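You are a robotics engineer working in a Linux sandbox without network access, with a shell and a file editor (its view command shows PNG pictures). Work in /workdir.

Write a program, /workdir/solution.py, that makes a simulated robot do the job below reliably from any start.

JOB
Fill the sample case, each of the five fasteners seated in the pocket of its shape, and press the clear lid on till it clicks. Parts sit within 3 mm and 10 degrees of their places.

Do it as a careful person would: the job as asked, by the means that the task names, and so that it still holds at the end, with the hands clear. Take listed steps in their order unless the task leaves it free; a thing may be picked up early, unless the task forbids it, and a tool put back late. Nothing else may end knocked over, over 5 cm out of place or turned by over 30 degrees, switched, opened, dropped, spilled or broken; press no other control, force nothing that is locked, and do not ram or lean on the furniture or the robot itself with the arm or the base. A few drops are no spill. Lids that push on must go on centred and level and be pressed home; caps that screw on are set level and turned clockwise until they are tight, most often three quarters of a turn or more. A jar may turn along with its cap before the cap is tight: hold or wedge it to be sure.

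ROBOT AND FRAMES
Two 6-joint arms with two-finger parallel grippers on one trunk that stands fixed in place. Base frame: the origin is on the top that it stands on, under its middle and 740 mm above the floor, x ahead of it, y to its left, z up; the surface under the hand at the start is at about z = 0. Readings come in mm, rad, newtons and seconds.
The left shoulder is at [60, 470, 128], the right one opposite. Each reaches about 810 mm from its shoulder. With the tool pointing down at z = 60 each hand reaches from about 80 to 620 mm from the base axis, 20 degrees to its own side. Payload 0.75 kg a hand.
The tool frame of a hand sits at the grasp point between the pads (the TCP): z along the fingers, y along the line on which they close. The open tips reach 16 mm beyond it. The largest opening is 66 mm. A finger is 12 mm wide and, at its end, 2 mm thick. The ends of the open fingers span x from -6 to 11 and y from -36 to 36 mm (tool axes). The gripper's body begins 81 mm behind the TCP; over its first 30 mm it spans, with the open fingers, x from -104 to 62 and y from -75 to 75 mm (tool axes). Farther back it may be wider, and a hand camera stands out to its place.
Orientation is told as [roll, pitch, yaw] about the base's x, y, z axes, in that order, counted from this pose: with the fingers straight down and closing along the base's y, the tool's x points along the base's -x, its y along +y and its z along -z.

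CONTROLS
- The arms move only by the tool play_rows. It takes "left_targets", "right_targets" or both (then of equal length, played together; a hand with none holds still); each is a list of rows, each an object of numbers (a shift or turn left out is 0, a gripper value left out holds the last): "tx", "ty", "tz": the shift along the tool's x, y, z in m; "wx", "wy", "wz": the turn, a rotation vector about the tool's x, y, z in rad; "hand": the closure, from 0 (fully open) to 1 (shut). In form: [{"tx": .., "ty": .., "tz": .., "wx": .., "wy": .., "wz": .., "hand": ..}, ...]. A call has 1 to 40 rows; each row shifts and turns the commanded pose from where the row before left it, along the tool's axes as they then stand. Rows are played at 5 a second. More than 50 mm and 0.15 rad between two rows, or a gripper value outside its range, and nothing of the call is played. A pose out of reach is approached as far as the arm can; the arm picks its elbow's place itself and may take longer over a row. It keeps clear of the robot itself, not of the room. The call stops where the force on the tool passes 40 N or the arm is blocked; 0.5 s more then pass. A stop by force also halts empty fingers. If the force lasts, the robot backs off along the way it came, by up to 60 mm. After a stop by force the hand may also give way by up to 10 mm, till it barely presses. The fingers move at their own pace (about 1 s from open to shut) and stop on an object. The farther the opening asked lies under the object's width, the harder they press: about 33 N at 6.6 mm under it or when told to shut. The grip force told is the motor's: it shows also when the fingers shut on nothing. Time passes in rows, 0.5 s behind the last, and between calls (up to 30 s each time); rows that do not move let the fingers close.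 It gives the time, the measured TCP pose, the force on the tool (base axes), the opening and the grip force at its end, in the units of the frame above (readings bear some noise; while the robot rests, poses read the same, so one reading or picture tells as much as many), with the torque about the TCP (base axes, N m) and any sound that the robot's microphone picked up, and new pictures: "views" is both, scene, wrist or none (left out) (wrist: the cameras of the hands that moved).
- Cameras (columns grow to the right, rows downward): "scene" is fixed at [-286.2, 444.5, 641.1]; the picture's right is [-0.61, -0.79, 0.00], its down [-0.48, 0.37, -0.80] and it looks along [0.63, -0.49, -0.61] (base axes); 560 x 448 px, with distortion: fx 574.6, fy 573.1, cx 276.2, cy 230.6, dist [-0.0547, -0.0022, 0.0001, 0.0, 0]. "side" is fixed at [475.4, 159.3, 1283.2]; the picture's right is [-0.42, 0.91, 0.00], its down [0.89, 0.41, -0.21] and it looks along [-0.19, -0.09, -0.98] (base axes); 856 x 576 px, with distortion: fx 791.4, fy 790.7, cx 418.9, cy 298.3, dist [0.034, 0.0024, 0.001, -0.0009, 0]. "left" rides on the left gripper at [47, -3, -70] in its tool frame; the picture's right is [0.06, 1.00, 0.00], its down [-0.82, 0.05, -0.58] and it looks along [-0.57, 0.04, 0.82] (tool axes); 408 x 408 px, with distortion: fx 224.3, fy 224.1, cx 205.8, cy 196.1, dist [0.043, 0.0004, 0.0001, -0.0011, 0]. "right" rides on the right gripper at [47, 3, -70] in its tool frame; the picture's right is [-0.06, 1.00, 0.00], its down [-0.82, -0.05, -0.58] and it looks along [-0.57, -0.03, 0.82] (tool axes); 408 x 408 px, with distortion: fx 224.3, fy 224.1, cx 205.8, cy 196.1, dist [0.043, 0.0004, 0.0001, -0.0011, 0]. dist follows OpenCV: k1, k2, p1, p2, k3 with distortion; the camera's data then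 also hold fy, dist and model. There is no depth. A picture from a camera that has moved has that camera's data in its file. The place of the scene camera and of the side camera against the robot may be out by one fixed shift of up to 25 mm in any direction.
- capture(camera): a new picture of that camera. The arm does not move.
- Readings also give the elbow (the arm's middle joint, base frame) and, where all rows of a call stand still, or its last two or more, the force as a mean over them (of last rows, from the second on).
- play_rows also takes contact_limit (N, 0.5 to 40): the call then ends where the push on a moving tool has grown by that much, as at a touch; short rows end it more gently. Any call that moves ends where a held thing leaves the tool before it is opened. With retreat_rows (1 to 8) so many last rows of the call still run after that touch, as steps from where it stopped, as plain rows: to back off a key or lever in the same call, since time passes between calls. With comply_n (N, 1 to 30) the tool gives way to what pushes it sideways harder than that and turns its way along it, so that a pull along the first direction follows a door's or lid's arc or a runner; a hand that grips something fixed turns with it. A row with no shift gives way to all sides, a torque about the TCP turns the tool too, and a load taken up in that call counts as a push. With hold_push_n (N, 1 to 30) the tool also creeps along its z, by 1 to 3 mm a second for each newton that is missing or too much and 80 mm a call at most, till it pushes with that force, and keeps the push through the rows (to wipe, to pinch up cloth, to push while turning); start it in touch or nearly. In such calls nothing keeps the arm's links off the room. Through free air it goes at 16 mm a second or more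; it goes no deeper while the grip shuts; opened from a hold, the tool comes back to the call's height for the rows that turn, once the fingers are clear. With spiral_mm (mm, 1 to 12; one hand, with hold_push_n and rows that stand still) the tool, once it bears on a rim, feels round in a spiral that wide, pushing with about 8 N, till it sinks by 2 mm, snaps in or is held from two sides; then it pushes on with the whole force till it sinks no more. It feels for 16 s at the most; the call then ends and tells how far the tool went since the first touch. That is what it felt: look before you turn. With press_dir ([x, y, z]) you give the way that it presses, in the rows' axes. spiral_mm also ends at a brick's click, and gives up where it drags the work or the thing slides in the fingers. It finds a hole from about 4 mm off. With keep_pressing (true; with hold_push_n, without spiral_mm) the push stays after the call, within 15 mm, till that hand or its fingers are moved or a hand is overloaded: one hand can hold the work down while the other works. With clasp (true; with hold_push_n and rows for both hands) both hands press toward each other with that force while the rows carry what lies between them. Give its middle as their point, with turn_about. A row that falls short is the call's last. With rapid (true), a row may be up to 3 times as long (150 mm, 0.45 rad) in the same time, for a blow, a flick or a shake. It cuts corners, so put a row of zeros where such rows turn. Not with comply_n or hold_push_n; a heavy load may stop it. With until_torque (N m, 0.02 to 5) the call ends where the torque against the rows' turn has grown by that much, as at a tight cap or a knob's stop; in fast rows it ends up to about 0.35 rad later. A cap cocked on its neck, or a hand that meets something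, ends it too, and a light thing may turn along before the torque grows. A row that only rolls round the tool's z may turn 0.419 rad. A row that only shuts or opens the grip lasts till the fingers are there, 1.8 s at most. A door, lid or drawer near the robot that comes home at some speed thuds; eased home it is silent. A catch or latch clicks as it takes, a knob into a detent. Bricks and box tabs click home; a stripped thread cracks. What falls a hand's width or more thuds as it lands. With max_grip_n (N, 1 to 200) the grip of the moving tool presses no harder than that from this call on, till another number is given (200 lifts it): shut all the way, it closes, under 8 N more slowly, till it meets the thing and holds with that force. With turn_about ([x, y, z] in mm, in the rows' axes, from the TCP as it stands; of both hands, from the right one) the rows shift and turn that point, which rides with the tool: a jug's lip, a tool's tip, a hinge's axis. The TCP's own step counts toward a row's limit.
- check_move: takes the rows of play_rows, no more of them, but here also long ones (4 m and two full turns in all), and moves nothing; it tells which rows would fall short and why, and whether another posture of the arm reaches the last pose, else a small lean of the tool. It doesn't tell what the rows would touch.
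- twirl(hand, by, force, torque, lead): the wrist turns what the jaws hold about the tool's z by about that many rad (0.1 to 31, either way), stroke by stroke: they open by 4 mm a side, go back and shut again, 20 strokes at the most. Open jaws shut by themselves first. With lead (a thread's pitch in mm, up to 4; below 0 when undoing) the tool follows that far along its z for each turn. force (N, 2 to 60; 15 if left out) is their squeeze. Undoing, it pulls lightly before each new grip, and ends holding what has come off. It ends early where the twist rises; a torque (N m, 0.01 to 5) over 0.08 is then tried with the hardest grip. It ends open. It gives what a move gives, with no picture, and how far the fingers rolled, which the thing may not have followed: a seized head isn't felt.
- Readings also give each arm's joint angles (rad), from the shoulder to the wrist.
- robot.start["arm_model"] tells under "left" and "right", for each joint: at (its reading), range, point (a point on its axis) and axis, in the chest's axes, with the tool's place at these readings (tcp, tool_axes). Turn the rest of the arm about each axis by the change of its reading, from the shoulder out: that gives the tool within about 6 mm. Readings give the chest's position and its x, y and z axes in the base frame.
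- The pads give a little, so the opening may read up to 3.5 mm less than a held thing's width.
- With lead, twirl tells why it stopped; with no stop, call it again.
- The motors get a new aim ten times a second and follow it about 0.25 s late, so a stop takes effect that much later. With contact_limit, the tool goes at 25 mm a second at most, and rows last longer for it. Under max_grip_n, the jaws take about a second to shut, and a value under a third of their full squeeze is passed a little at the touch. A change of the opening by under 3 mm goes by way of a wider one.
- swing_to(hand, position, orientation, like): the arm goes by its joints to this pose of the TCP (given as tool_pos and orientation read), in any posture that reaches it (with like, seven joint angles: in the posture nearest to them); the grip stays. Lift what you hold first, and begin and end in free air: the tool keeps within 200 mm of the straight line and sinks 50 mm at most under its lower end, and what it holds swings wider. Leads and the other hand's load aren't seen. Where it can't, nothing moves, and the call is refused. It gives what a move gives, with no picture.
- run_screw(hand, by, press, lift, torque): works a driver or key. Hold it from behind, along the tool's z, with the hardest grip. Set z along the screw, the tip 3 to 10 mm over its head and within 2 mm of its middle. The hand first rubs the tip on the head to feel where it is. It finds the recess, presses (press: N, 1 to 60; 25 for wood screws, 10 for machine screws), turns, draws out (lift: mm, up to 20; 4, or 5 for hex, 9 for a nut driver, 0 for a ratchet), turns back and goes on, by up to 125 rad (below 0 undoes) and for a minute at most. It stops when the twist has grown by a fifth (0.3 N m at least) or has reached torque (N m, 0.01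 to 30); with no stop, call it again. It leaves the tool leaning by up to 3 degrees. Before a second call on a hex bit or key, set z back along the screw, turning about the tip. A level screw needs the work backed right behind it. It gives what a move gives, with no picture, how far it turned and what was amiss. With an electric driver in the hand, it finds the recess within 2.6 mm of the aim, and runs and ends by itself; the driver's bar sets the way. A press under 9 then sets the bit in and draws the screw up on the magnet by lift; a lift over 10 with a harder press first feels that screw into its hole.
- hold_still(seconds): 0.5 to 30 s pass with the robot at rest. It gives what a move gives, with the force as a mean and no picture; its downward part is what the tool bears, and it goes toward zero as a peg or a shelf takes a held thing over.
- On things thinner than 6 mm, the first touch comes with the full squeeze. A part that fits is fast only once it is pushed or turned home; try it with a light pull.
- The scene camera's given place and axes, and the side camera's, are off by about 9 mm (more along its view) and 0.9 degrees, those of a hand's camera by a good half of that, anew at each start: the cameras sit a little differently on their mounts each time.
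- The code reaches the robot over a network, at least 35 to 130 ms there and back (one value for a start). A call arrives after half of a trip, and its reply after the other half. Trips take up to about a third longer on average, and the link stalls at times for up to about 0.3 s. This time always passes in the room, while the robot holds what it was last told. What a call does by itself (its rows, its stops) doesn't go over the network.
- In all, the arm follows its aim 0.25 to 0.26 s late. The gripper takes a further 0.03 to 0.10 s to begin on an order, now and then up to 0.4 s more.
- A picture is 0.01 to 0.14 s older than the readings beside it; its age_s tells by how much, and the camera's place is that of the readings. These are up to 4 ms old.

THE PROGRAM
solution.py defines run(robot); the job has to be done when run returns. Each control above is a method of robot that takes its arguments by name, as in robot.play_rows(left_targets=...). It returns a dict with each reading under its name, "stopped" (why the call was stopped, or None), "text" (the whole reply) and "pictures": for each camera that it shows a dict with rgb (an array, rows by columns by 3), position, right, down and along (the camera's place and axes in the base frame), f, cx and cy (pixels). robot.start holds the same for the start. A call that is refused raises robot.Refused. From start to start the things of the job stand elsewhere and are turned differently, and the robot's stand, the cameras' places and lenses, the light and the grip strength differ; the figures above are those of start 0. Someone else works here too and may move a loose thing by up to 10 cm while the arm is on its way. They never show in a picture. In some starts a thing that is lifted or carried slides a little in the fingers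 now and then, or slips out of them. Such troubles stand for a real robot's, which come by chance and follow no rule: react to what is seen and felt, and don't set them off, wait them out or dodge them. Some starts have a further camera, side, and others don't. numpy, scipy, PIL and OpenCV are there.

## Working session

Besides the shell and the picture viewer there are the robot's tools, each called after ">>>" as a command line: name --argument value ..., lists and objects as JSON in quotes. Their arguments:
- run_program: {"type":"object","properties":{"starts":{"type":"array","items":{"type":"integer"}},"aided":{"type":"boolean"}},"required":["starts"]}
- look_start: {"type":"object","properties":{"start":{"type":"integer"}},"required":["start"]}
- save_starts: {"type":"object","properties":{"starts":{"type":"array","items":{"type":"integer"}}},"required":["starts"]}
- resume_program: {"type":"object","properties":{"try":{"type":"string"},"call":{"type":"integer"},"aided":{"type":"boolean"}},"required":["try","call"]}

Start 0 reads:
time: 0.0
left_tool_pos: [371.7, 188.9, 213.3]
left_orientation: [0.01, 0.012, -0.005]
left_ft_force: [0.6, -0.7, -0.1]
left_wrist_torque: [0.02, -0.03, -0.02]
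left_opening: 66.0
left_finger_force: 0.1
left_joint angles: [0.733, 0.218, 0.0, 1.337, 0.0, 1.604, 0.728]
left_elbow: [150.9, 388.1, 408.3]
right_tool_pos: [337.3, -101.8, 212.5]
right_orientation: [-0.014, 0.01, 0.003]
right_ft_force: [0.0, 0.4, -0.1]
right_wrist_torque: [0.02, 0.03, 0.01]
right_opening: 66.0
right_finger_force: 0.0
right_joint angles: [0.925, 0.377, 0.0, 1.105, 0.0, 1.679, 0.922]
right_elbow: [160.1, -338.1, 385.0]
chest position: [0.1, -0.0, 128.0]
chest axes: [[1.0, -0.0002, 0.0], [0.0002, 1.0, 0.0], [0.0, 0.0, 1.0]]
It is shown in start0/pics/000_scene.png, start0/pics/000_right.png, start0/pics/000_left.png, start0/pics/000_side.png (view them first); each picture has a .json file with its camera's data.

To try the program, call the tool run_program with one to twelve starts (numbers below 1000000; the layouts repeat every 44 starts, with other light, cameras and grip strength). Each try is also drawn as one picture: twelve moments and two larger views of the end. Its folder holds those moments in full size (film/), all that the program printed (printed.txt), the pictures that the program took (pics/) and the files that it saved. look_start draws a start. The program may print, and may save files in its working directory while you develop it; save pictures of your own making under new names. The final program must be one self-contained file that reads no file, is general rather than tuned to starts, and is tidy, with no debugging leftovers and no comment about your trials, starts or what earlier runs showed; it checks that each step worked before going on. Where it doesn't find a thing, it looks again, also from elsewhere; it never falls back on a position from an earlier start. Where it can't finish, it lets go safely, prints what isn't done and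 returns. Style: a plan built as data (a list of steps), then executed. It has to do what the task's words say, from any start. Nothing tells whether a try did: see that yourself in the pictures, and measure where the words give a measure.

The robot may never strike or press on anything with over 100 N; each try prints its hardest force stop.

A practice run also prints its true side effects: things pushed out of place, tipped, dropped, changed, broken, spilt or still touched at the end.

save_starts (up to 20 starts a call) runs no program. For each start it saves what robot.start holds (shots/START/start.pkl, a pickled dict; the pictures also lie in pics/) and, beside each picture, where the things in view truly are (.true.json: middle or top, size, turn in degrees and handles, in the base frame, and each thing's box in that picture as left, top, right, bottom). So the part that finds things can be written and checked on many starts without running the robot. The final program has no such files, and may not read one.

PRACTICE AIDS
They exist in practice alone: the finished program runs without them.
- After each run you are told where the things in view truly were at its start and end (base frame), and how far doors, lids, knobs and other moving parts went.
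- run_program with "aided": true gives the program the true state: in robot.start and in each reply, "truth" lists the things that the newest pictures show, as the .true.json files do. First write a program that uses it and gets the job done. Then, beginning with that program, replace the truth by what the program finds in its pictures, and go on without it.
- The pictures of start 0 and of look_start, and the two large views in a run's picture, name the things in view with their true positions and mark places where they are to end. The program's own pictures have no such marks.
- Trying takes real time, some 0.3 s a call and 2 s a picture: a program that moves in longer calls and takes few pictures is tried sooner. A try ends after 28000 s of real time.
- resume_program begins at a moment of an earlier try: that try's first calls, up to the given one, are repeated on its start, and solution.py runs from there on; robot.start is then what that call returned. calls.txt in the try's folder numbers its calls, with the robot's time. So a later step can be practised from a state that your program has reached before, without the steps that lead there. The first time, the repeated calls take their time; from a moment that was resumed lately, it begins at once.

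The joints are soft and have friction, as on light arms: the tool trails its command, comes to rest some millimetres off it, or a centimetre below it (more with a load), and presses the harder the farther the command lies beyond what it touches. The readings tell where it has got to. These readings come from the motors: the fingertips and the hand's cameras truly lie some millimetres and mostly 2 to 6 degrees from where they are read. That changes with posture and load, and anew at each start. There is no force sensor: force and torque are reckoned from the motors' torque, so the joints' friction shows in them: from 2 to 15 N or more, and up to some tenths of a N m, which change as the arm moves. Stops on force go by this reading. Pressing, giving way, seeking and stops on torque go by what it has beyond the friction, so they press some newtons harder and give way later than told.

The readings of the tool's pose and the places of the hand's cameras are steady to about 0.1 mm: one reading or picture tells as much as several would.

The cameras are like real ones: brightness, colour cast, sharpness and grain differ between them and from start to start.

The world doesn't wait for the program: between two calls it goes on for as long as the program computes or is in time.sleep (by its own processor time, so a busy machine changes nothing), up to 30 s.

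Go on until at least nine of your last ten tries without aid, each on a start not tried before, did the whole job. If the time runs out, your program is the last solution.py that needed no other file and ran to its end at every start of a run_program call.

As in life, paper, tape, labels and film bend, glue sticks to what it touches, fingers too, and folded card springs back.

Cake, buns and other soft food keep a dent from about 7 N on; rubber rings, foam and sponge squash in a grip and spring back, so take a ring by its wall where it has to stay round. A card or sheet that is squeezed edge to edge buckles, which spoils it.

```bash
cd /workdir; ls -laR . | head -60; nproc; free -g; python3 -c "import numpy, scipy, cv2, PIL; print(numpy.__version__, scipy.__version__, cv2.__version__, PIL.__version__)"; python3 --version
```

```text
.:
total 16
drwxr-xr-x  4 agent agent 4096 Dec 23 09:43 .
drwxr-xr-x 22 root  root  4096 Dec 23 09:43 ..
drwxr-xr-x  2 agent agent 4096 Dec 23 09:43 pics
drwxr-xr-x  3 agent agent 4096 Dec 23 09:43 start0

./pics:
total 8
drwxr-xr-x 2 agent agent 4096 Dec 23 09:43 .
drwxr-xr-x 4 agent agent 4096 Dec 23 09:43 ..

./start0:
total 12
drwxr-xr-x 3 agent agent 4096 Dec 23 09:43 .
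drwxr-xr-x 4 agent agent 4096 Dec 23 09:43 ..
drwxr-xr-x 2 agent agent 4096 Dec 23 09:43 pics

./start0/pics:
total 1544
drwxr-xr-x 2 agent agent   4096 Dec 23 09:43 .
drwxr-xr-x 3 agent agent   4096 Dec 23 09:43 ..
-rw-r--r-- 1 agent agent    271 Jan  1  1970 000_left.json
-rw-r--r-- 1 agent agent 202315 Jan  1  1970 000_left.png
-rw-r--r-- 1 agent agent    273 Jan  1  1970 000_right.json
-rw-r--r-- 1 agent agent 235080 Jan  1  1970 000_right.png
-rw-r--r-- 1 agent agent    273 Jan  1  1970 000_scene.json
-rw-r--r-- 1 agent agent 356883 Jan  1  1970 000_scene.png
-rw-r--r-- 1 agent agent    272 Jan  1  1970 000_side.json
-rw-r--r-- 1 agent agent 752040 Jan  1  1970 000_side.png
2
               total        used        free      shared  buff/cache   available
Mem:               3           0           3           0           0           3
Swap:              0           0           0
2.3.5 1.16.1 4.12.0 12.3.0
Python 3.13.15
```

View /workdir/start0/pics/000_scene.png

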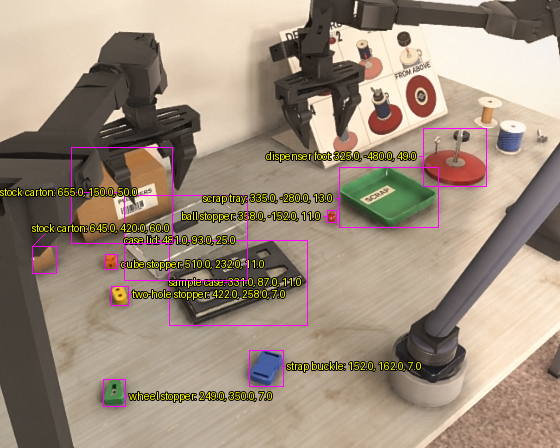

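View /workdir/start0/pics/000_right.png

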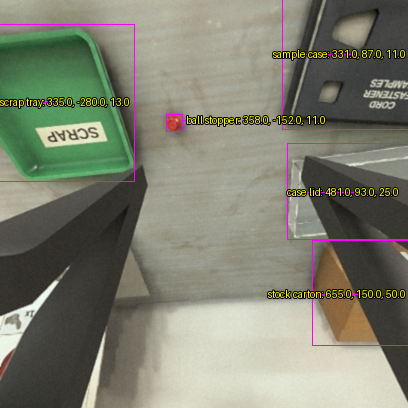

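View /workdir/start0/pics/000_left.png

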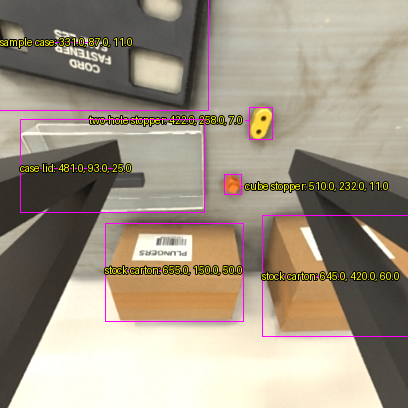

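View /workdir/start0/pics/000_side.png

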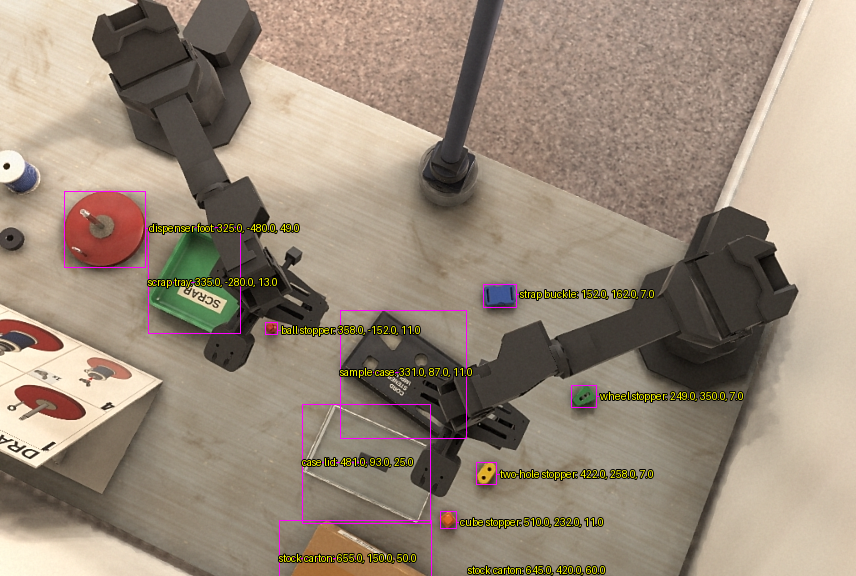

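>>> save_starts --starts '[0,1,2,3,4,5,6,7,8,9,10,11,12,13,14,15,16,17,18,19]'

```text
shots/0: start.pkl, pics/000_scene.true.json, pics/000_right.true.json, pics/000_left.true.json, pics/000_side.true.json
shots/1: start.pkl, pics/000_scene.true.json, pics/000_right.true.json, pics/000_left.true.json, pics/000_side.true.json
shots/2: start.pkl, pics/000_scene.true.json, pics/000_right.true.json, pics/000_left.true.json, pics/000_side.true.json
shots/3: start.pkl, pics/000_scene.true.json, pics/000_right.true.json, pics/000_left.true.json, pics/000_side.true.json
shots/4: start.pkl, pics/000_scene.true.json, pics/000_right.true.json, pics/000_left.true.json, pics/000_side.true.json
shots/5: start.pkl, pics/000_scene.true.json, pics/000_right.true.json, pics/000_left.true.json, pics/000_side.true.json
shots/6: start.pkl, pics/000_scene.true.json, pics/000_right.true.json, pics/000_left.true.json, pics/000_side.true.json
shots/7: start.pkl, pics/000_scene.true.json, pics/000_right.true.json, pics/000_left.true.json, pics/000_side.true.json
shots/8: start.pkl, pics/000_scene.true.json, pics/000_right.true.json, pics/000_left.true.json, pics/000_side.true.json
shots/9: start.pkl, pics/000_scene.true.json, pics/000_right.true.json, pics/000_left.true.json, pics/000_side.true.json
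shots/10: start.pkl, pics/000_scene.true.json, pics/000_right.true.json, pics/000_left.true.json, pics/000_side.true.json
shots/11: start.pkl, pics/000_scene.true.json, pics/000_right.true.json, pics/000_left.true.json, pics/000_side.true.json
shots/12: start.pkl, pics/000_scene.true.json, pics/000_right.true.json, pics/000_left.true.json, pics/000_side.true.json
shots/13: start.pkl, pics/000_scene.true.json, pics/000_right.true.json, pics/000_left.true.json, pics/000_side.true.json
shots/14: start.pkl, pics/000_scene.true.json, pics/000_right.true.json, pics/000_left.true.json, pics/000_side.true.json
shots/15: start.pkl, pics/000_scene.true.json, pics/000_right.true.json, pics/000_left.true.json, pics/000_side.true.json
shots/16: start.pkl, pics/000_scene.true.json, pics/000_right.true.json, pics/000_left.true.json, pics/000_side.true.json
shots/17: start.pkl, pics/000_scene.true.json, pics/000_right.true.json, pics/000_left.true.json, pics/000_side.true.json
shots/18: start.pkl, pics/000_scene.true.json, pics/000_right.true.json, pics/000_left.true.json, pics/000_side.true.json
shots/19: start.pkl, pics/000_scene.true.json, pics/000_right.true.json, pics/000_left.true.json, pics/000_side.true.json
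```

```bash
cd /workdir; cat start0/pics/*.json
```

```text
{"position": [326.4, 185.5, 282.9], "right": [-0.0542, 0.9985, 0.0103], "down": [0.8236, 0.0388, 0.5658], "along": [0.5645, 0.0391, -0.8245], "f": 224.3, "cx": 205.8, "cy": 196.1, "fy": 224.1, "dist": [0.043, 0.0004, 0.0001, -0.0011, 0], "model": "radial", "age_s": 0.04}{"position": [290.9, -97.9, 283.5], "right": [0.0573, 0.9982, -0.0161], "down": [0.8224, -0.0381, 0.5678], "along": [0.5661, -0.0458, -0.8231], "f": 224.3, "cx": 205.8, "cy": 196.1, "fy": 224.1, "dist": [0.043, 0.0004, 0.0001, -0.0011, 0], "model": "radial", "age_s": 0.05}{"position": [-286.2, 444.5, 641.1], "right": [-0.6141, -0.7893, 0.0], "down": [-0.4776, 0.3716, -0.7961], "along": [0.6283, -0.4889, -0.6052], "f": 574.6, "cx": 276.2, "cy": 230.6, "fy": 573.1, "dist": [-0.0547, -0.0022, 0.0001, 0.0, 0], "model": "radial", "age_s": 0.031}{"position": [475.4, 159.3, 1283.2], "right": [-0.4183, 0.9083, 0.0], "down": [0.8873, 0.4087, -0.2139], "along": [-0.1943, -0.0895, -0.9769], "f": 791.4, "cx": 418.9, "cy": 298.3, "fy": 790.7, "dist": [0.034, 0.0024, 0.001, -0.0009, 0], "model": "radial", "age_s": 0.039}
```

>>> save_starts --starts '[20,21,22,23,24,25,26,27,28,29]'

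```text
shots/20: start.pkl, pics/000_scene.true.json, pics/000_right.true.json, pics/000_left.true.json, pics/000_side.true.json
shots/21: start.pkl, pics/000_scene.true.json, pics/000_right.true.json, pics/000_left.true.json, pics/000_side.true.json
shots/22: start.pkl, pics/000_scene.true.json, pics/000_right.true.json, pics/000_left.true.json, pics/000_side.true.json
shots/23: start.pkl, pics/000_scene.true.json, pics/000_right.true.json, pics/000_left.true.json, pics/000_side.true.json
shots/24: start.pkl, pics/000_scene.true.json, pics/000_right.true.json, pics/000_left.true.json, pics/000_side.true.json
shots/25: start.pkl, pics/000_scene.true.json, pics/000_right.true.json, pics/000_left.true.json, pics/000_side.true.json
shots/26: start.pkl, pics/000_scene.true.json, pics/000_right.true.json, pics/000_left.true.json, pics/000_side.true.json
shots/27: start.pkl, pics/000_scene.true.json, pics/000_right.true.json, pics/000_left.true.json, pics/000_side.true.json
shots/28: start.pkl, pics/000_scene.true.json, pics/000_right.true.json, pics/000_left.true.json, pics/000_side.true.json
shots/29: start.pkl, pics/000_scene.true.json, pics/000_right.true.json, pics/000_left.true.json, pics/000_side.true.json
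```

```bash
cd /workdir; ls shots/0 shots/0/pics; cat shots/0/pics/000_scene.true.json; echo; python3 -c "
import pickle
d=pickle.load(open('shots/0/start.pkl','rb'))
for k,v in d.items():
    if k=='pictures':
        for c,p in v.items():
            print(c,{a:(b if a!='rgb' else b.shape) for a,b in p.items()})
    else: print(k,repr(v))
"
```

```text
shots/0:
pics
start.pkl

shots/0/pics:
000_left.json
000_left.png
000_left.true.json
000_right.json
000_right.png
000_right.true.json
000_scene.json
000_scene.png
000_scene.true.json
000_side.json
000_side.png
000_side.true.json
{"time_s": 0.0, "things": [{"name": "sample case", "centre": [331.0, 87.0, 11.0], "size": [200.0, 118.0, 21.0], "yaw": -101.0, "tilt": 0, "foot_top_z": [0.0, 21.0], "box": [169, 240, 307, 325]}, {"name": "two-hole stopper", "centre": [422.0, 258.0, 7.0], "size": [36.0, 20.0, 14.0], "yaw": 169.0, "tilt": 0, "foot_top_z": [0.0, 14.0], "box": [111, 286, 128, 305]}, {"name": "ball stopper", "centre": [358.0, -152.0, 11.0], "size": [19.0, 19.0, 21.0], "yaw": 45.0, "tilt": 0, "foot_top_z": [0.0, 21.0], "box": [327, 210, 336, 222]}, {"name": "wheel stopper", "centre": [249.0, 350.0, 7.0], "size": [34.0, 28.0, 14.0], "yaw": -31.0, "tilt": 0, "foot_top_z": [0.0, 14.0], "box": [103, 379, 125, 406]}, {"name": "strap buckle", "centre": [152.0, 162.0, 7.0], "size": [50.0, 32.0, 13.0], "yaw": -61.0, "tilt": 0, "foot_top_z": [0.0, 13.0], "box": [249, 350, 283, 386]}, {"name": "cube stopper", "centre": [510.0, 232.0, 11.0], "size": [19.0, 19.0, 21.0], "yaw": 61.0, "tilt": 0, "foot_top_z": [0.0, 21.0], "box": [105, 254, 117, 269]}, {"name": "case lid", "centre": [481.0, 93.0, 25.0], "size": [193.0, 111.0, 50.0], "yaw": -89.0, "tilt": 0, "foot_top_z": [0.0, 50.0], "box": [124, 195, 247, 280]}, {"name": "scrap tray",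 "centre": [335.0, -280.0, 13.0], "size": [140.0, 140.0, 25.0], "yaw": -90.0, "tilt": 0, "foot_top_z": [0.0, 25.0], "box": [339, 167, 438, 227]}, {"name": "stock carton", "centre": [655.0, 150.0, 50.0], "size": [180.0, 120.0, 100.0], "yaw": -93.0, "tilt": 0, "foot_top_z": [0.0, 100.0], "box": [71, 147, 172, 243]}, {"name": "stock carton", "centre": [645.0, 420.0, 60.0], "size": [220.0, 140.0, 120.0], "yaw": -88.0, "tilt": 0, "foot_top_z": [0.0, 120.0], "box": [32, 246, 56, 273]}, {"name": "dispenser foot", "centre": [325.0, -480.0, 49.0], "size": [130.0, 130.0, 98.0], "yaw": -90.0, "tilt": 0, "foot_top_z": [0.0, 98.0], "box": [423, 128, 486, 186]}]}
stopped None
text 'time: 0.0\nleft_tool_pos: [371.7, 188.9, 213.3]\nleft_orientation: [0.01, 0.012, -0.005]\nleft_ft_force: [0.6, -0.7, -0.1]\nleft_wrist_torque: [0.02, -0.03, -0.02]\nleft_opening: 66.0\nleft_finger_force: 0.1\nleft_joint angles: [0.733, 0.218, 0.0, 1.337, 0.0, 1.604, 0.728]\nleft_elbow: [150.9, 388.1, 408.3]\nright_tool_pos: [337.3, -101.8, 212.5]\nright_orientation: [-0.014, 0.01, 0.003]\nright_ft_force: [0.0, 0.4, -0.1]\nright_wrist_torque: [0.02, 0.03, 0.01]\nright_opening: 66.0\nright_finger_force: 0.0\nright_joint angles: [0.925, 0.377, 0.0, 1.105, 0.0, 1.679, 0.922]\nright_elbow: [160.1, -338.1, 385.0]\nchest position: [0.1, -0.0, 128.0]\nchest axes: [[1.0, -0.0002, 0.0], [0.0002, 1.0, 0.0], [0.0, 0.0, 1.0]]'
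time 0.0
left_tool_pos [371.7, 188.9, 213.3]
left_orientation [0.01, 0.012, -0.005]
left_ft_force [0.6, -0.7, -0.1]
left_wrist_torque [0.02, -0.03, -0.02]
left_opening 66.0
left_finger_force 0.1
left_joint angles [0.733, 0.218, 0.0, 1.337, 0.0, 1.604, 0.728]
left_elbow [150.9, 388.1, 408.3]
right_tool_pos [337.3, -101.8, 212.5]
right_orientation [-0.014, 0.01, 0.003]
right_ft_force [0.0, 0.4, -0.1]
right_wrist_torque [0.02, 0.03, 0.01]
right_opening 66.0
right_finger_force 0.0
right_joint angles [0.925, 0.377, 0.0, 1.105, 0.0, 1.679, 0.922]
right_elbow [160.1, -338.1, 385.0]
chest position [0.1, -0.0, 128.0]
chest axes [[1.0, -0.0002, 0.0], [0.0002, 1.0, 0.0], [0.0, 0.0, 1.0]]
scene {'position': array([-286.2,  444.5,  641.1]), 'right': array([-0.6141, -0.7893,  0.    ]), 'down': array([-0.4776,  0.3716, -0.7961]), 'along': array([ 0.6283, -0.4889, -0.6052]), 'f': 574.6, 'cx': 276.2, 'cy': 230.6, 'fy': 573.1, 'dist': array([-0.0547, -0.0022,  0.0001,  0.    ,  0.    ]), 'model': 'radial', 'age_s': 0.031, 'rgb': (448, 560, 3)}
right {'position': array([290.9, -97.9, 283.5]), 'right': array([ 0.0573,  0.9982, -0.0161]), 'down': array([ 0.8224, -0.0381,  0.5678]), 'along': array([ 0.5661, -0.0458, -0.8231]), 'f': 224.3, 'cx': 205.8, 'cy': 196.1, 'fy': 224.1, 'dist': array([ 0.043 ,  0.0004,  0.0001, -0.0011,  0.    ]), 'model': 'radial', 'age_s': 0.05, 'rgb': (408, 408, 3)}
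left {'position': array([326.4, 185.5, 282.9]), 'right': array([-0.0542,  0.9985,  0.0103]), 'down': array([0.8236, 0.0388, 0.5658]), 'along': array([ 0.5645,  0.0391, -0.8245]), 'f': 224.3, 'cx': 205.8, 'cy': 196.1, 'fy': 224.1, 'dist': array([ 0.043 ,  0.0004,  0.0001, -0.0011,  0.    ]), 'model': 'radial', 'age_s': 0.04, 'rgb': (408, 408, 3)}
side {'position': array([ 475.4,  159.3, 1283.2]), 'right': array([-0.4183,  0.9083,  0.    ]), 'down': array([ 0.8873,  0.4087, -0.2139]), 'along': array([-0.1943, -0.0895, -0.9769]), 'f': 791.4, 'cx': 418.9, 'cy': 298.3, 'fy': 790.7, 'dist': array([ 0.034 ,  0.0024,  0.001 , -0.0009,  0.    ]), 'model': 'radial', 'age_s': 0.039, 'rgb': (576, 856, 3)}
arm_model {'left': {'at': [0.73356, 0.21782, 0.0, 1.33692, 0.00017, 1.60378, 0.72815], 'range': [[-3.05433, 3.05433], [-1.81514, 1.22173], [0.0, 0.0], [0.03491, 3.10669], [-3.05433, 3.05433], [-1.8326, 2.19911], [-3.05433, 3.05433]], 'point': [[60.0, 470.0, -48.0], [60.0, 470.0, 0.0], [60.0, 470.0, 0.0], [151.4, 387.7, 280.1], [299.9, 253.8, 283.3], [374.2, 186.9, 284.9], [372.8, 188.0, 180.2]], 'axis': [[0.0, 0.0, -1.0], [0.6695, 0.7428, 0.0], [0.0, 0.0, 0.0], [0.6695, 0.7428, 0.0], [-0.7428, 0.6694, -0.0161], [0.6695, 0.7428, -0.0002], [0.0127, -0.0111, 0.9999]], 'slides': [False, False, False, False, False, False, False], 'tcp': [371.7, 189.1, 85.2], 'tool_axes': [[-0.9999, 0.0045, 0.012], [0.0046, 0.9999, 0.0111], [-0.0119, 0.0111, -0.9999]]}, 'right': {'at': [0.92502, 0.37629, 0.0, 1.10427, 0.00035, 1.67866, 0.92084], 'range': [[-3.05433, 3.05433], [-1.81514, 1.22173], [0.0, 0.0], [0.03491, 3.10669], [-3.05433, 3.05433], [-1.8326, 2.19911], [-3.05433, 3.05433]], 'point': [[60.0, -470.0, -48.0], [60.0, -470.0, 0.0], [60.0, -470.0, 0.0], [159.7, -337.7, 257.2], [279.6, -178.7, 275.2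], [339.5, -99.1, 284.2], [338.4, -100.6, 179.5]], 'axis': [[0.0, 0.0, 1.0], [-0.7986, 0.6019, 0.0], [0.0, 0.0, 0.0], [-0.7986, 0.6019, 0.0], [0.5994, 0.7953, 0.0902], [-0.7986, 0.6019, 0.0003], [-0.0108, -0.0139, -0.9998]], 'slides': [False, False, False, False, False, False, False], 'tcp': [337.4, -101.9, 84.5], 'tool_axes': [[-0.9999, -0.0032, 0.0101], [-0.0034, 0.9999, -0.0138], [-0.01, -0.0139, -0.9999]]}}
```

```bash
cd /workdir; mkdir -p dev view; cat > dev/tab.py <<'E'
import pickle, json, glob, os, sys
import numpy as np
for s in sorted(int(x) for x in os.listdir('shots')):
    d=pickle.load(open(f'shots/{s}/start.pkl','rb'))
    th={}
    for f in glob.glob(f'shots/{s}/pics/*.true.json'):
        for t in json.load(open(f))['things']:
            th[(t['name'],tuple(t['centre']))]=t
    print('==',s,list(d['pictures']),d['left_tool_pos'],d['right_tool_pos'],d['chest position'], d['pictures']['scene']['position'])
    for k in sorted(th):
        t=th[k]
        print('   ',t['name'].ljust(18),t['centre'],t['size'],t['yaw'],t['tilt'], {a:b for a,b in t.items() if a not in('name','centre','size','yaw','tilt','box','foot_top_z')})
E
python3 dev/tab.py | head -150
```

```text
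== 0 ['scene', 'right', 'left', 'side'] [371.7, 188.9, 213.3] [337.3, -101.8, 212.5] [0.1, -0.0, 128.0] [-286.2  444.5  641.1]
    ball stopper       [358.0, -152.0, 11.0] [19.0, 19.0, 21.0] 45.0 0 {}
    case lid           [481.0, 93.0, 25.0] [193.0, 111.0, 50.0] -89.0 0 {}
    cube stopper       [510.0, 232.0, 11.0] [19.0, 19.0, 21.0] 61.0 0 {}
    dispenser foot     [325.0, -480.0, 49.0] [130.0, 130.0, 98.0] -90.0 0 {}
    sample case        [331.0, 87.0, 11.0] [200.0, 118.0, 21.0] -101.0 0 {}
    scrap tray         [335.0, -280.0, 13.0] [140.0, 140.0, 25.0] -90.0 0 {}
    stock carton       [645.0, 420.0, 60.0] [220.0, 140.0, 120.0] -88.0 0 {}
    stock carton       [655.0, 150.0, 50.0] [180.0, 120.0, 100.0] -93.0 0 {}
    strap buckle       [152.0, 162.0, 7.0] [50.0, 32.0, 13.0] -61.0 0 {}
    two-hole stopper   [422.0, 258.0, 7.0] [36.0, 20.0, 14.0] 169.0 0 {}
    wheel stopper      [249.0, 350.0, 7.0] [34.0, 28.0, 14.0] -31.0 0 {}
== 1 ['scene', 'right', 'left', 'side'] [320.4, 268.8, 295.1] [288.7, -6.0, 212.8] [-0.1, 0.1, 127.9] [ 354.1 -601.3  595.9]
    ball stopper       [300.0, 351.0, 11.0] [19.0, 19.0, 21.0] 64.0 0 {}
    case lid           [497.0, 90.0, 25.0] [193.0, 111.0, 50.0] 87.0 0 {}
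    cube stopper       [106.0, 340.0, 11.0] [19.0, 19.0, 21.0] -57.0 0 {}
    sample case        [227.0, 136.0, 11.0] [200.0, 118.0, 21.0] 171.0 0 {}
    scrap tray         [335.0, -280.0, 13.0] [140.0, 140.0, 25.0] -90.0 0 {}
    stock carton       [645.0, 420.0, 60.0] [220.0, 140.0, 120.0] -88.0 0 {}
    stock carton       [655.0, 150.0, 50.0] [180.0, 120.0, 100.0] -93.0 0 {}
    strap buckle       [260.0, -123.0, 7.0] [50.0, 32.0, 13.0] 138.0 0 {}
    two-hole stopper   [435.0, -127.0, 7.0] [36.0, 20.0, 14.0] -81.0 0 {}
    wheel stopper      [206.0, 22.0, 7.0] [34.0, 28.0, 14.0] -113.0 0 {}
== 2 ['scene', 'right', 'left', 'side'] [287.1, 304.4, 323.3] [288.9, 0.7, 213.1] [0.2, -0.2, 128.0] [-363.8  350.8  731.9]
    ball stopper       [342.0, 68.0, 11.0] [19.0, 19.0, 21.0] 161.0 0 {}
    case lid           [195.0, 32.0, 25.0] [193.0, 111.0, 50.0] -107.0 0 {}
    cube stopper       [227.0, 196.0, 11.0] [19.0, 19.0, 21.0] -36.0 0 {}
    sample case        [365.0, 426.0, 11.0] [200.0, 118.0, 21.0] -35.0 0 {}
    scrap tray         [335.0, -280.0, 13.0] [140.0, 140.0, 25.0] -90.0 0 {}
    stock carton       [655.0, 150.0, 50.0] [180.0, 120.0, 100.0] -93.0 0 {}
    strap buckle       [407.0, 172.0, 7.0] [50.0, 32.0, 13.0] 71.0 0 {}
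    two-hole stopper   [328.0, 185.0, 7.0] [36.0, 20.0, 14.0] -67.0 0 {}
    wheel stopper      [193.0, 257.0, 7.0] [34.0, 28.0, 14.0] -77.0 0 {}
== 3 ['scene', 'right', 'left', 'side'] [367.3, 366.5, 260.3] [395.9, -470.8, 203.6] [0.0, -0.2, 128.1] [-462.8  346.7  618.3]
    ball stopper       [249.0, -8.0, 11.0] [19.0, 19.0, 21.0] -33.0 0 {}
    case lid           [424.0, 315.0, 25.0] [193.0, 111.0, 50.0] 87.0 0 {}
    cube stopper       [182.0, 334.0, 11.0] [19.0, 19.0, 21.0] -140.0 0 {}
    dispenser foot     [275.0, -480.0, 49.0] [130.0, 130.0, 98.0] -90.0 0 {}
    empty spool        [365.0, -720.0, 29.0] [56.0, 53.0, 58.0] -90.0 0 {}
    leaflet            [554.0, -480.0, 133.0] [420.0, 193.0, 265.0] -90.0 0 {}
    sample case        [190.0, 141.0, 11.0] [200.0, 118.0, 21.0] -157.0 0 {}
    scrap tray         [285.0, -280.0, 13.0] [140.0, 140.0, 25.0] -90.0 0 {}
    spool              [255.0, -650.0, 29.0] [56.0, 53.0, 58.0] -90.0 0 {}
    stock carton       [595.0, 420.0, 60.0] [220.0, 140.0, 120.0] -88.0 0 {}
    stock carton       [605.0, 150.0, 50.0] [180.0, 120.0, 100.0] -93.0 0 {}
    strap buckle       [391.0, -51.0, 7.0] [50.0, 32.0, 13.0] -26.0 0 {}
    two-hole stopper   [196.0, -28.0, 7.0] [36.0, 20.0, 14.0] -25.0 0 {}
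    wheel stopper      [258.0, 335.0, 7.0] [34.0, 28.0, 14.0] -113.0 0 {}
== 4 ['scene', 'right', 'left', 'side'] [343.9, 236.8, 214.9] [376.9, -645.1, 200.8] [-0.2, -0.1, 128.0] [ 426.6 -789.   854.7]
    ball stopper       [495.0, 18.0, 11.0] [19.0, 19.0, 21.0] -33.0 0 {}
    case lid           [452.0, 234.0, 25.0] [193.0, 111.0, 50.0] -90.0 0 {}
    cube stopper       [297.0, 263.0, 11.0] [19.0, 19.0, 21.0] 69.0 0 {}
    dispenser foot     [325.0, -480.0, 49.0] [130.0, 130.0, 98.0] -90.0 0 {}
    empty spool        [415.0, -720.0, 29.0] [56.0, 53.0, 58.0] -90.0 0 {}
    leaflet            [604.0, -480.0, 133.0] [420.0, 193.0, 265.0] -90.0 0 {}
    sample case        [199.0, 101.0, 11.0] [200.0, 118.0, 21.0] -52.0 0 {}
    scrap tray         [335.0, -280.0, 13.0] [140.0, 140.0, 25.0] -90.0 0 {}
    spool              [305.0, -650.0, 29.0] [56.0, 53.0, 58.0] -90.0 0 {}
    stock carton       [645.0, 420.0, 60.0] [220.0, 140.0, 120.0] -88.0 0 {}
    stock carton       [655.0, 150.0, 50.0] [180.0, 120.0, 100.0] -93.0 0 {}
    strap buckle       [396.0, -11.0, 7.0] [50.0, 32.0, 13.0] -172.0 0 {}
    two-hole stopper   [470.0, 77.0, 7.0] [36.0, 20.0, 14.0] 169.0 0 {}
    wheel stopper      [282.0, 387.0, 7.0] [34.0, 28.0, 14.0] 36.0 0 {}
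== 5 ['scene', 'right', 'left', 'side'] [326.6, 260.9, 273.7] [351.0, -38.7, 213.0] [0.0, -0.1, 127.9] [-155.8  417.8  789.6]
    ball stopper       [327.0, 188.0, 11.0] [19.0, 19.0, 21.0] -133.0 0 {}
    case lid           [501.0, 167.0, 25.0] [193.0, 111.0, 50.0] 89.0 0 {}
    cube stopper       [386.0, 237.0, 11.0] [19.0, 19.0, 21.0] -138.0 0 {}
    sample case        [226.0, 7.0, 11.0] [200.0, 118.0, 21.0] -18.0 0 {}
    scrap tray         [335.0, -280.0, 13.0] [140.0, 140.0, 25.0] -90.0 0 {}
    stock carton       [645.0, 420.0, 60.0] [220.0, 140.0, 120.0] -88.0 0 {}
    stock carton       [655.0, 150.0, 50.0] [180.0, 120.0, 100.0] -93.0 0 {}
    strap buckle       [520.0, 16.0, 7.0] [50.0, 32.0, 13.0] 22.0 0 {}
    two-hole stopper   [279.0, 237.0, 7.0] [36.0, 20.0, 14.0] -112.0 0 {}
    wheel stopper      [164.0, 344.0, 7.0] [34.0, 28.0, 14.0] 22.0 0 {}
== 6 ['scene', 'right', 'left', 'side'] [275.1, 222.0, 309.0] [373.1, -653.1, 211.5] [0.1, 0.1, 128.0] [-366.8  376.   719. ]
    ball stopper       [540.0, -1.0, 11.0] [19.0, 19.0, 21.0] -81.0 0 {}
    case lid           [426.0, 334.0, 25.0] [193.0, 111.0, 50.0] 8.0 0 {}
    cube stopper       [214.0, 204.0, 11.0] [19.0, 19.0, 21.0] -108.0 0 {}
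    dispenser foot     [325.0, -480.0, 49.0] [130.0, 130.0, 98.0] -90.0 0 {}
    empty spool        [415.0, -720.0, 29.0] [56.0, 53.0, 58.0] -90.0 0 {}
    leaflet            [604.0, -480.0, 133.0] [420.0, 193.0, 265.0] -90.0 0 {}
    sample case        [229.0, 63.0, 11.0] [200.0, 118.0, 21.0] 14.0 0 {}
    scrap tray         [335.0, -280.0, 13.0] [140.0, 140.0, 25.0] -90.0 0 {}
    spool              [305.0, -650.0, 29.0] [56.0, 53.0, 58.0] -90.0 0 {}
    strap buckle       [200.0, -90.0, 7.0] [50.0, 32.0, 13.0] 165.0 0 {}
    two-hole stopper   [527.0, 58.0, 7.0] [36.0, 20.0, 14.0] 126.0 0 {}
    wheel stopper      [308.0, 208.0, 7.0] [34.0, 28.0, 14.0] 133.0 0 {}
== 7 ['scene', 'right', 'left', 'side'] [288.3, 205.1, 305.1] [348.6, -54.4, 211.8] [0.1, -0.2, 128.0] [  13.  -396.5  825.3]
    ball stopper       [265.0, -78.0, 11.0] [19.0, 19.0, 21.0] 135.0 0 {}
    case lid           [507.0, 177.0, 25.0] [193.0, 111.0, 50.0] 90.0 0 {}
    cube stopper       [147.0, 170.0, 11.0] [19.0, 19.0, 21.0] 19.0 0 {}
    sample case        [275.0, 130.0, 11.0] [200.0, 118.0, 21.0] -102.0 0 {}
    scrap tray         [335.0, -280.0, 13.0] [140.0, 140.0, 25.0] -90.0 0 {}
    stock carton       [655.0, 150.0, 50.0] [180.0, 120.0, 100.0] -93.0 0 {}
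    strap buckle       [99.0, -57.0, 7.0] [50.0, 32.0, 13.0] -7.0 0 {}
    two-hole stopper   [433.0, -80.0, 7.0] [36.0, 20.0, 14.0] 77.0 0 {}
    wheel stopper      [390.0, 269.0, 7.0] [34.0, 28.0, 14.0] -112.0 0 {}
== 8 ['scene', 'right', 'left', 'side'] [383.8, 414.9, 303.3] [395.4, -469.2, 203.5] [-0.0, 0.0, 127.8] [-370.7  301.9  839.6]
    ball stopper       [108.0, 52.0, 11.0] [19.0, 19.0, 21.0] -61.0 0 {}
    case lid           [398.0, 320.0, 25.0] [193.0, 111.0, 50.0] -77.0 0 {}
    cube stopper       [365.0, 131.0, 11.0] [19.0, 19.0, 21.0] -117.0 0 {}
    dispenser foot     [275.0, -480.0, 49.0] [130.0, 130.0, 98.0] -90.0 0 {}
    empty spool        [365.0, -720.0, 29.0] [56.0, 53.0, 58.0] -90.0 0 {}
    leaflet            [554.0, -480.0, 133.0] [420.0, 193.0, 265.0] -90.0 0 {}
    sample case        [242.0, 169.0, 11.0] [200.0, 118.0, 21.0] -87.0 0 {}
    scrap tray         [285.0, -280.0, 13.0] [140.0, 140.0, 25.0] -90.0 0 {}
    stock carton       [595.0, 420.0, 60.0] [220.0, 140.0, 120.0] -88.0 0 {}
    stock carton       [605.0, 150.0, 50.0] [180.0, 120.0, 100.0] -93.0 0 {}
    strap buckle       [287.0, -114.0, 7.0] [50.0, 32.0, 13.0] -64.0 0 {}
    two-hole stopper   [170.0, -97.0, 7.0] [36.0, 20.0, 14.0] 148.0 0 {}
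    wheel stopper      [134.0, 188.0, 7.0] [34.0, 28.0, 14.0] 30.0 0 {}
== 9 ['scene', 'right', 'left', 'side'] [349.4, 366.7, 321.7] [395.4, -470.3, 203.4] [0.2, 0.2, 128.0] [ 196.6 -564.9  913.2]
    ball stopper       [240.0, 40.0, 11.0] [19.0, 19.0, 21.0] 154.0 0 {}
    case lid           [413.0, 40.0, 25.0] [193.0, 111.0, 50.0] 110.0 0 {}
    cube stopper       [248.0, 155.0, 11.0] [19.0, 19.0, 21.0] 23.0 0 {}
    dispenser foot     [275.0, -430.0, 49.0] [130.0, 130.0, 98.0] -90.0 0 {}
    empty spool        [365.0, -670.0, 29.0] [56.0, 53.0, 58.0] -90.0 0 {}
    leaflet            [554.0, -430.0, 133.0] [420.0, 193.0, 265.0] -90.0 0 {}
    sample case        [108.0, 277.0, 11.0] [200.0, 118.0, 21.0] -97.0 0 {}
    scrap tray         [285.0, -230.0, 13.0] [140.0, 140.0, 25.0] -90.0 0 {}
    spool              [255.0, -600.0, 29.0] [56.0, 53.0, 58.0] -90.0 0 {}
    stock carton       [595.0, 470.0, 60.0] [220.0, 140.0, 120.0] -88.0 0 {}
    stock carton       [605.0, 200.0, 50.0] [180.0, 120.0, 100.0] -93.0 0 {}
    strap buckle       [335.0, 202.0, 7.0] [50.0, 32.0, 13.0] 100.0 0 {}
    two-hole stopper   [102.0, 36.0, 7.0] [36.0, 20.0, 14.0] 91.0 0 {}
    wheel stopper      [315.0, 365.0, 7.0] [34.0, 28.0, 14.0] 10.0 0 {}
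== 10 ['scene', 'right', 'left', 'side'] [287.0, 206.8, 309.5] [285.0, -41.2, 213.2] [-0.0, -0.2, 128.0] [ 573.3 -477.9  554.5]
    ball stopper       [298.0, -64.0, 11.0] [19.0, 19.0, 21.0] 118.0 0 {}
    case lid           [485.0, 51.0, 25.0] [193.0, 111.0, 50.0] -83.0 0 {}
    cube stopper       [393.0, 229.0, 11.0] [19.0, 19.0, 21.0] -115.0 0 {}
    sample case        [241.0, 163.0, 11.0] [200.0, 118.0, 21.0] -39.0 0 {}
    scrap tray         [335.0, -280.0, 13.0] [140.0, 140.0, 25.0] -90.0 0 {}
    stock carton       [655.0, 150.0, 50.0] [180.0, 120.0, 100.0] -93.0 0 {}
    strap buckle       [242.0, -9.0, 7.0] [50.0, 32.0, 13.0] 64.0 0 {}
    two-hole stopper   [362.0, -18.0, 7.0] [36.0, 20.0, 14.0] 94.0 0 {}
    wheel stopper      [331.0, 351.0, 7.0] [34.0, 28.0, 14.0] -66.0 0 {}
== 11 ['scene', 'right', 'left', 'side'] [372.2, 426.7, 316.4] [288.3, 3.6, 212.6] [-0.1, 0.2, 128.0] [-329.3  387.2  763.7]
    ball stopper       [263.0, 283.0, 11.0] [19.0, 19.0, 21.0] 136.0 0 {}
    case lid           [368.0, 127.0, 25.0] [193.0, 111.0, 50.0] -94.0 0 {}
    cube stopper       [242.0, 143.0, 11.0] [19.0, 19.0, 21.0] 170.0 0 {}
    sample case        [117.0, 287.0, 11.0] [200.0, 118.0, 21.0] -32.0 0 {}
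    scrap tray         [335.0, -280.0, 13.0] [140.0, 140.0, 25.0] -90.0 0 {}
    stock carton       [645.0, 420.0, 60.0] [220.0, 140.0, 120.0] -88.0 0 {}
    stock carton       [655.0, 150.0, 50.0] [180.0, 120.0, 100.0] -93.0 0 {}
    strap buckle       [372.0, -144.0, 7.0] [50.0, 32.0, 13.0] -102.0 0 {}
    two-hole stopper   [250.0, 69.0, 7.0] [36.0, 20.0, 14.0] 174.0 0 {}
    wheel stopper      [439.0, 307.0, 7.0] [34.0, 28.0, 14.0] -25.0 0 {}
== 12 ['scene', 'right', 'left', 'side'] [318.1, 271.3, 257.9] [352.0, -31.5, 213.0] [0.1, 0.1, 127.9] [ 408.3 -492.6  627.7]
    ball stopper       [260.0, 249.0, 11.0] [19.0, 19.0, 21.0] 57.0 0 {}
    case lid           [496.0, 136.0, 25.0] [193.0, 111.0, 50.0] -94.0 0 {}Traceback (most recent call last):
  File "/workdir/dev/tab.py", line 9, in <module>
    print('==',s,list(d['pictures']),d['left_tool_pos'],d['right_tool_pos'],d['chest position'], d['pictures']['scene']['position'])
    ~~~~~^^^^^^^^^^^^^^^^^^^^^^^^^^^^^^^^^^^^^^^^^^^^^^^^^^^^^^^^^^^^^^^^^^^^^^^^^^^^^^^^^^^^^^^^^^^^^^^^^^^^^^^^^^^^^^^^^^^^^^^^^^^
BrokenPipeError: [Errno 32] Broken pipe
```

```bash
cd /workdir; cat > dev/mont.py <<'E'
import sys, cv2, numpy as np
def mont(files, cols, out, scale=1.0, labels=None):
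    ims=[cv2.imread(f) if isinstance(f,str) else f for f in files]
    ims=[cv2.resize(i,None,fx=scale,fy=scale,interpolation=cv2.INTER_AREA if scale<1 else cv2.INTER_CUBIC) for i in ims]
    h=max(i.shape[0] for i in ims); w=max(i.shape[1] for i in ims)
    rows=(len(ims)+cols-1)//cols
    M=np.zeros((rows*h,cols*w,3),np.uint8)
    for k,i in enumerate(ims):
        r,c=divmod(k,cols); M[r*h:r*h+i.shape[0],c*w:c*w+i.shape[1]]=i
        if labels: cv2.putText(M,str(labels[k]),(c*w+4,r*h+16),0,0.5,(0,255,255),1)
    cv2.imwrite(out,M)
if __name__=='__main__':
    mont(sys.argv[4:],int(sys.argv[2]),sys.argv[1],float(sys.argv[3]),[f.split('/')[-3]+'/'+f.split('/')[-1][:-4] if f.count('/')>1 else f for f in sys.argv[4:]])
E
python3 dev/mont.py view/a.png 3 1 shots/{1,2,3,4,5,6,7,8,9}/pics/000_scene.png
```

```text
(no output)
```

View /workdir/view/a.png

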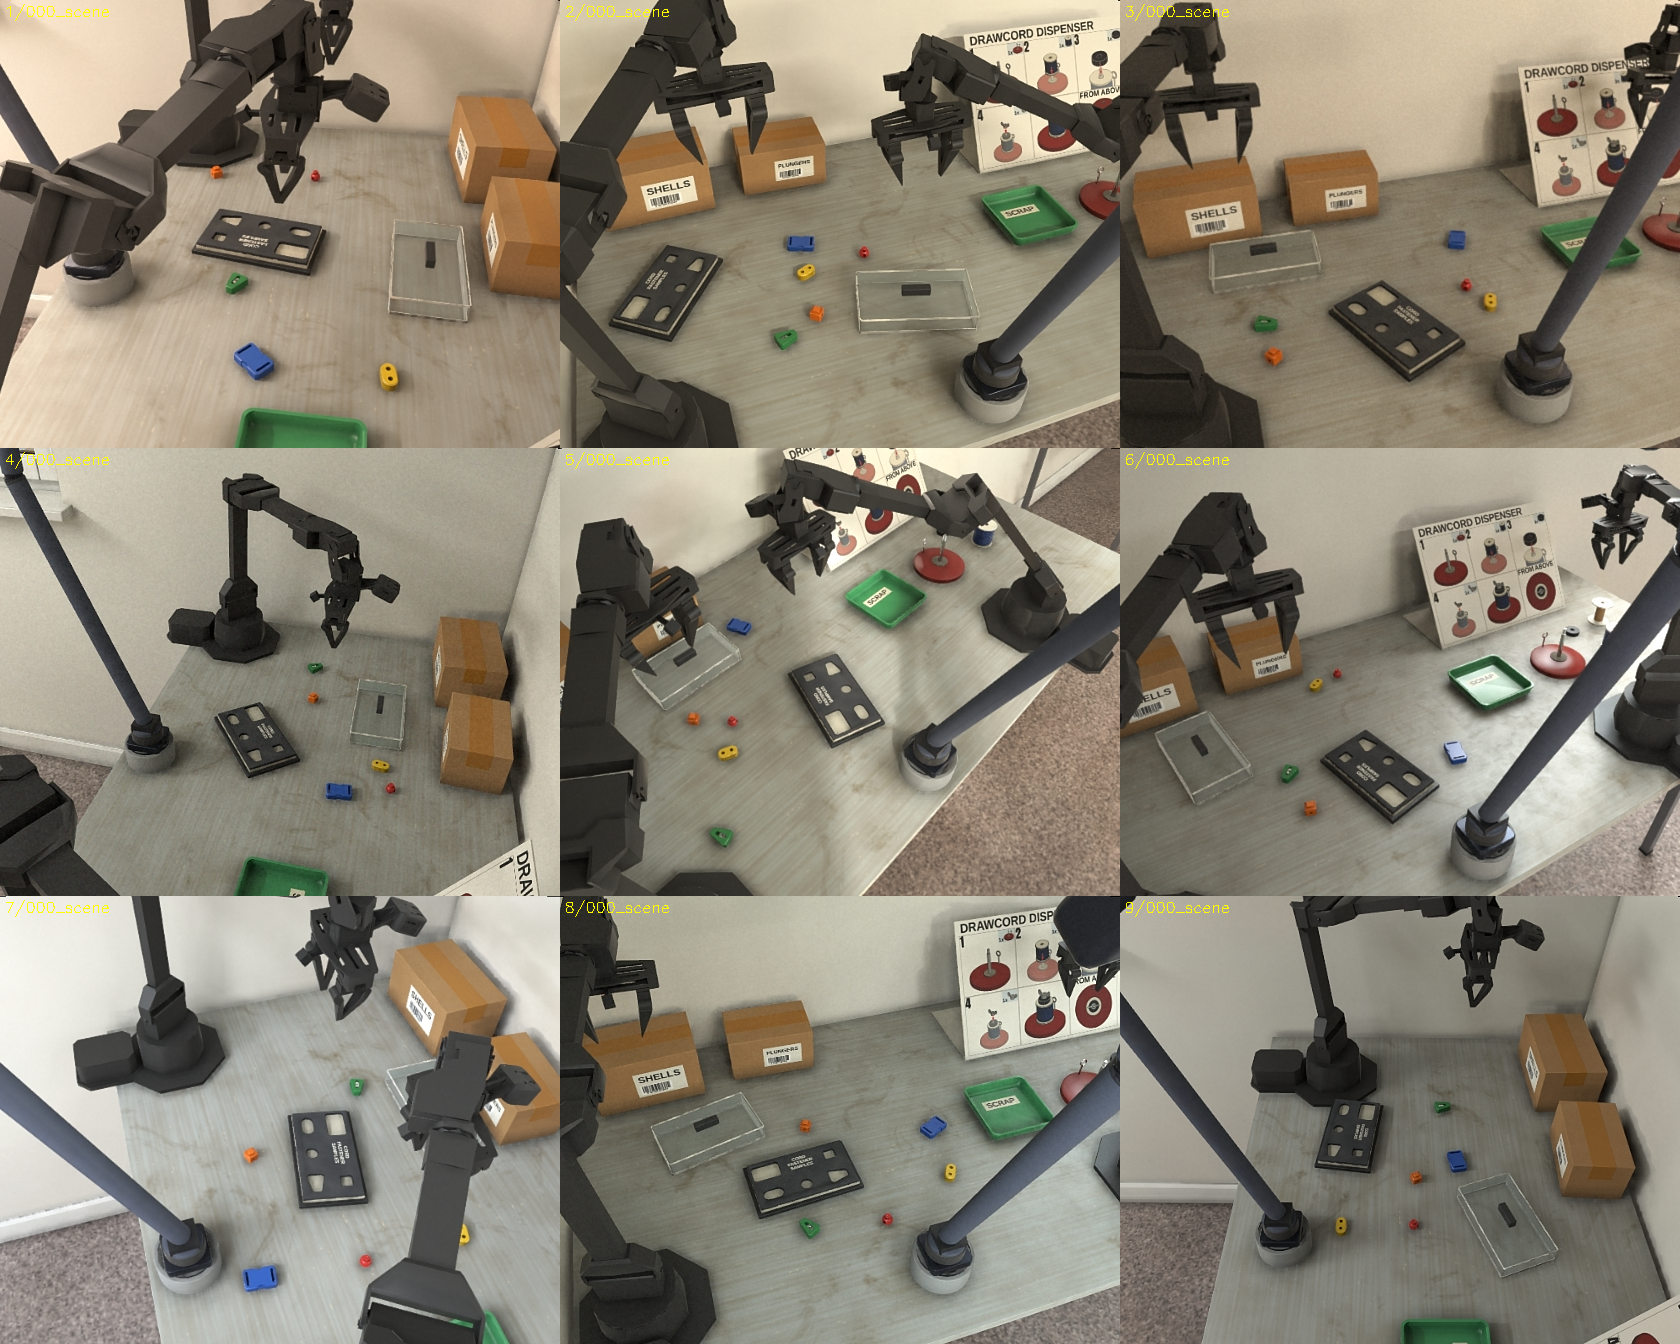

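>>> save_starts --starts '[30,31,32,33,34,35,36,37,38,39,40,41,42,43]'

```text
shots/30: start.pkl, pics/000_scene.true.json, pics/000_right.true.json, pics/000_left.true.json, pics/000_side.true.json
shots/31: start.pkl, pics/000_scene.true.json, pics/000_right.true.json, pics/000_left.true.json, pics/000_side.true.json
shots/32: start.pkl, pics/000_scene.true.json, pics/000_right.true.json, pics/000_left.true.json, pics/000_side.true.json
shots/33: start.pkl, pics/000_scene.true.json, pics/000_right.true.json, pics/000_left.true.json, pics/000_side.true.json
shots/34: start.pkl, pics/000_scene.true.json, pics/000_right.true.json, pics/000_left.true.json, pics/000_side.true.json
shots/35: start.pkl, pics/000_scene.true.json, pics/000_right.true.json, pics/000_left.true.json, pics/000_side.true.json
shots/36: start.pkl, pics/000_scene.true.json, pics/000_right.true.json, pics/000_left.true.json, pics/000_side.true.json
shots/37: start.pkl, pics/000_scene.true.json, pics/000_right.true.json, pics/000_left.true.json, pics/000_side.true.json
shots/38: start.pkl, pics/000_scene.true.json, pics/000_right.true.json, pics/000_left.true.json, pics/000_side.true.json
shots/39: start.pkl, pics/000_scene.true.json, pics/000_right.true.json, pics/000_left.true.json, pics/000_side.true.json
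shots/40: start.pkl, pics/000_scene.true.json, pics/000_right.true.json, pics/000_left.true.json, pics/000_side.true.json
shots/41: start.pkl, pics/000_scene.true.json, pics/000_right.true.json, pics/000_left.true.json, pics/000_side.true.json
shots/42: start.pkl, pics/000_scene.true.json, pics/000_right.true.json, pics/000_left.true.json, pics/000_side.true.json
shots/43: start.pkl, pics/000_scene.true.json, pics/000_right.true.json, pics/000_left.true.json, pics/000_side.true.json
```

```bash
cd /workdir; cat > dev/common.py <<'E'
import pickle, json, glob, os, sys
import numpy as np, cv2
def load(s):
    d=pickle.load(open(f'/workdir/shots/{s}/start.pkl','rb'))
    th={}
    for f in glob.glob(f'/workdir/shots/{s}/pics/*.true.json'):
        for t in json.load(open(f))['things']:
            th[t['name']]=t
    return d,th
def project(cam,P):
    P=np.asarray(P,float)
    R=np.array([cam['right'],cam['down'],cam['along']])
    q=(P-np.array(cam['position']))@R.T
    x=q[...,0]/q[...,2]; y=q[...,1]/q[...,2]
    k1,k2,p1,p2,k3=cam['dist']
    r2=x*x+y*y; g=1+k1*r2+k2*r2*r2+k3*r2**3
    xd=x*g+2*p1*x*y+p2*(r2+2*x*x); yd=y*g+p1*(r2+2*y*y)+2*p2*x*y
    return np.stack([cam['f']*xd+cam['cx'],cam['fy']*yd+cam['cy']],-1)
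def ortho(cam,c,yaw,w,h,z,s):
    a=np.radians(yaw)
    u,v=np.meshgrid((np.arange(int(w*s))+.5)/s-w/2,h/2-(np.arange(int(h*s))+.5)/s)
    P=np.stack([c[0]+u*np.cos(a)-v*np.sin(a),c[1]+u*np.sin(a)+v*np.cos(a),np.full_like(u,z)],-1)
    uv=project(cam,P).astype(np.float32)
    return cv2.remap(cam['rgb'],uv[...,0],uv[...,1],cv2.INTER_CUBIC)
E
cat > dev/t1.py <<'E'
from common import *
from mont import mont
ims=[];lab=[]
for s in range(30):
    d,th=load(s)
    t=th['sample case']
    cam=d['pictures']['scene']
    ims.append(ortho(cam,t['centre'],t['yaw'],260,170,21,1.2)[...,::-1]); lab.append(s)
mont(ims,5,'view/a.png',1,lab)
E
python3 dev/t1.py
```

```text
(no output)
```

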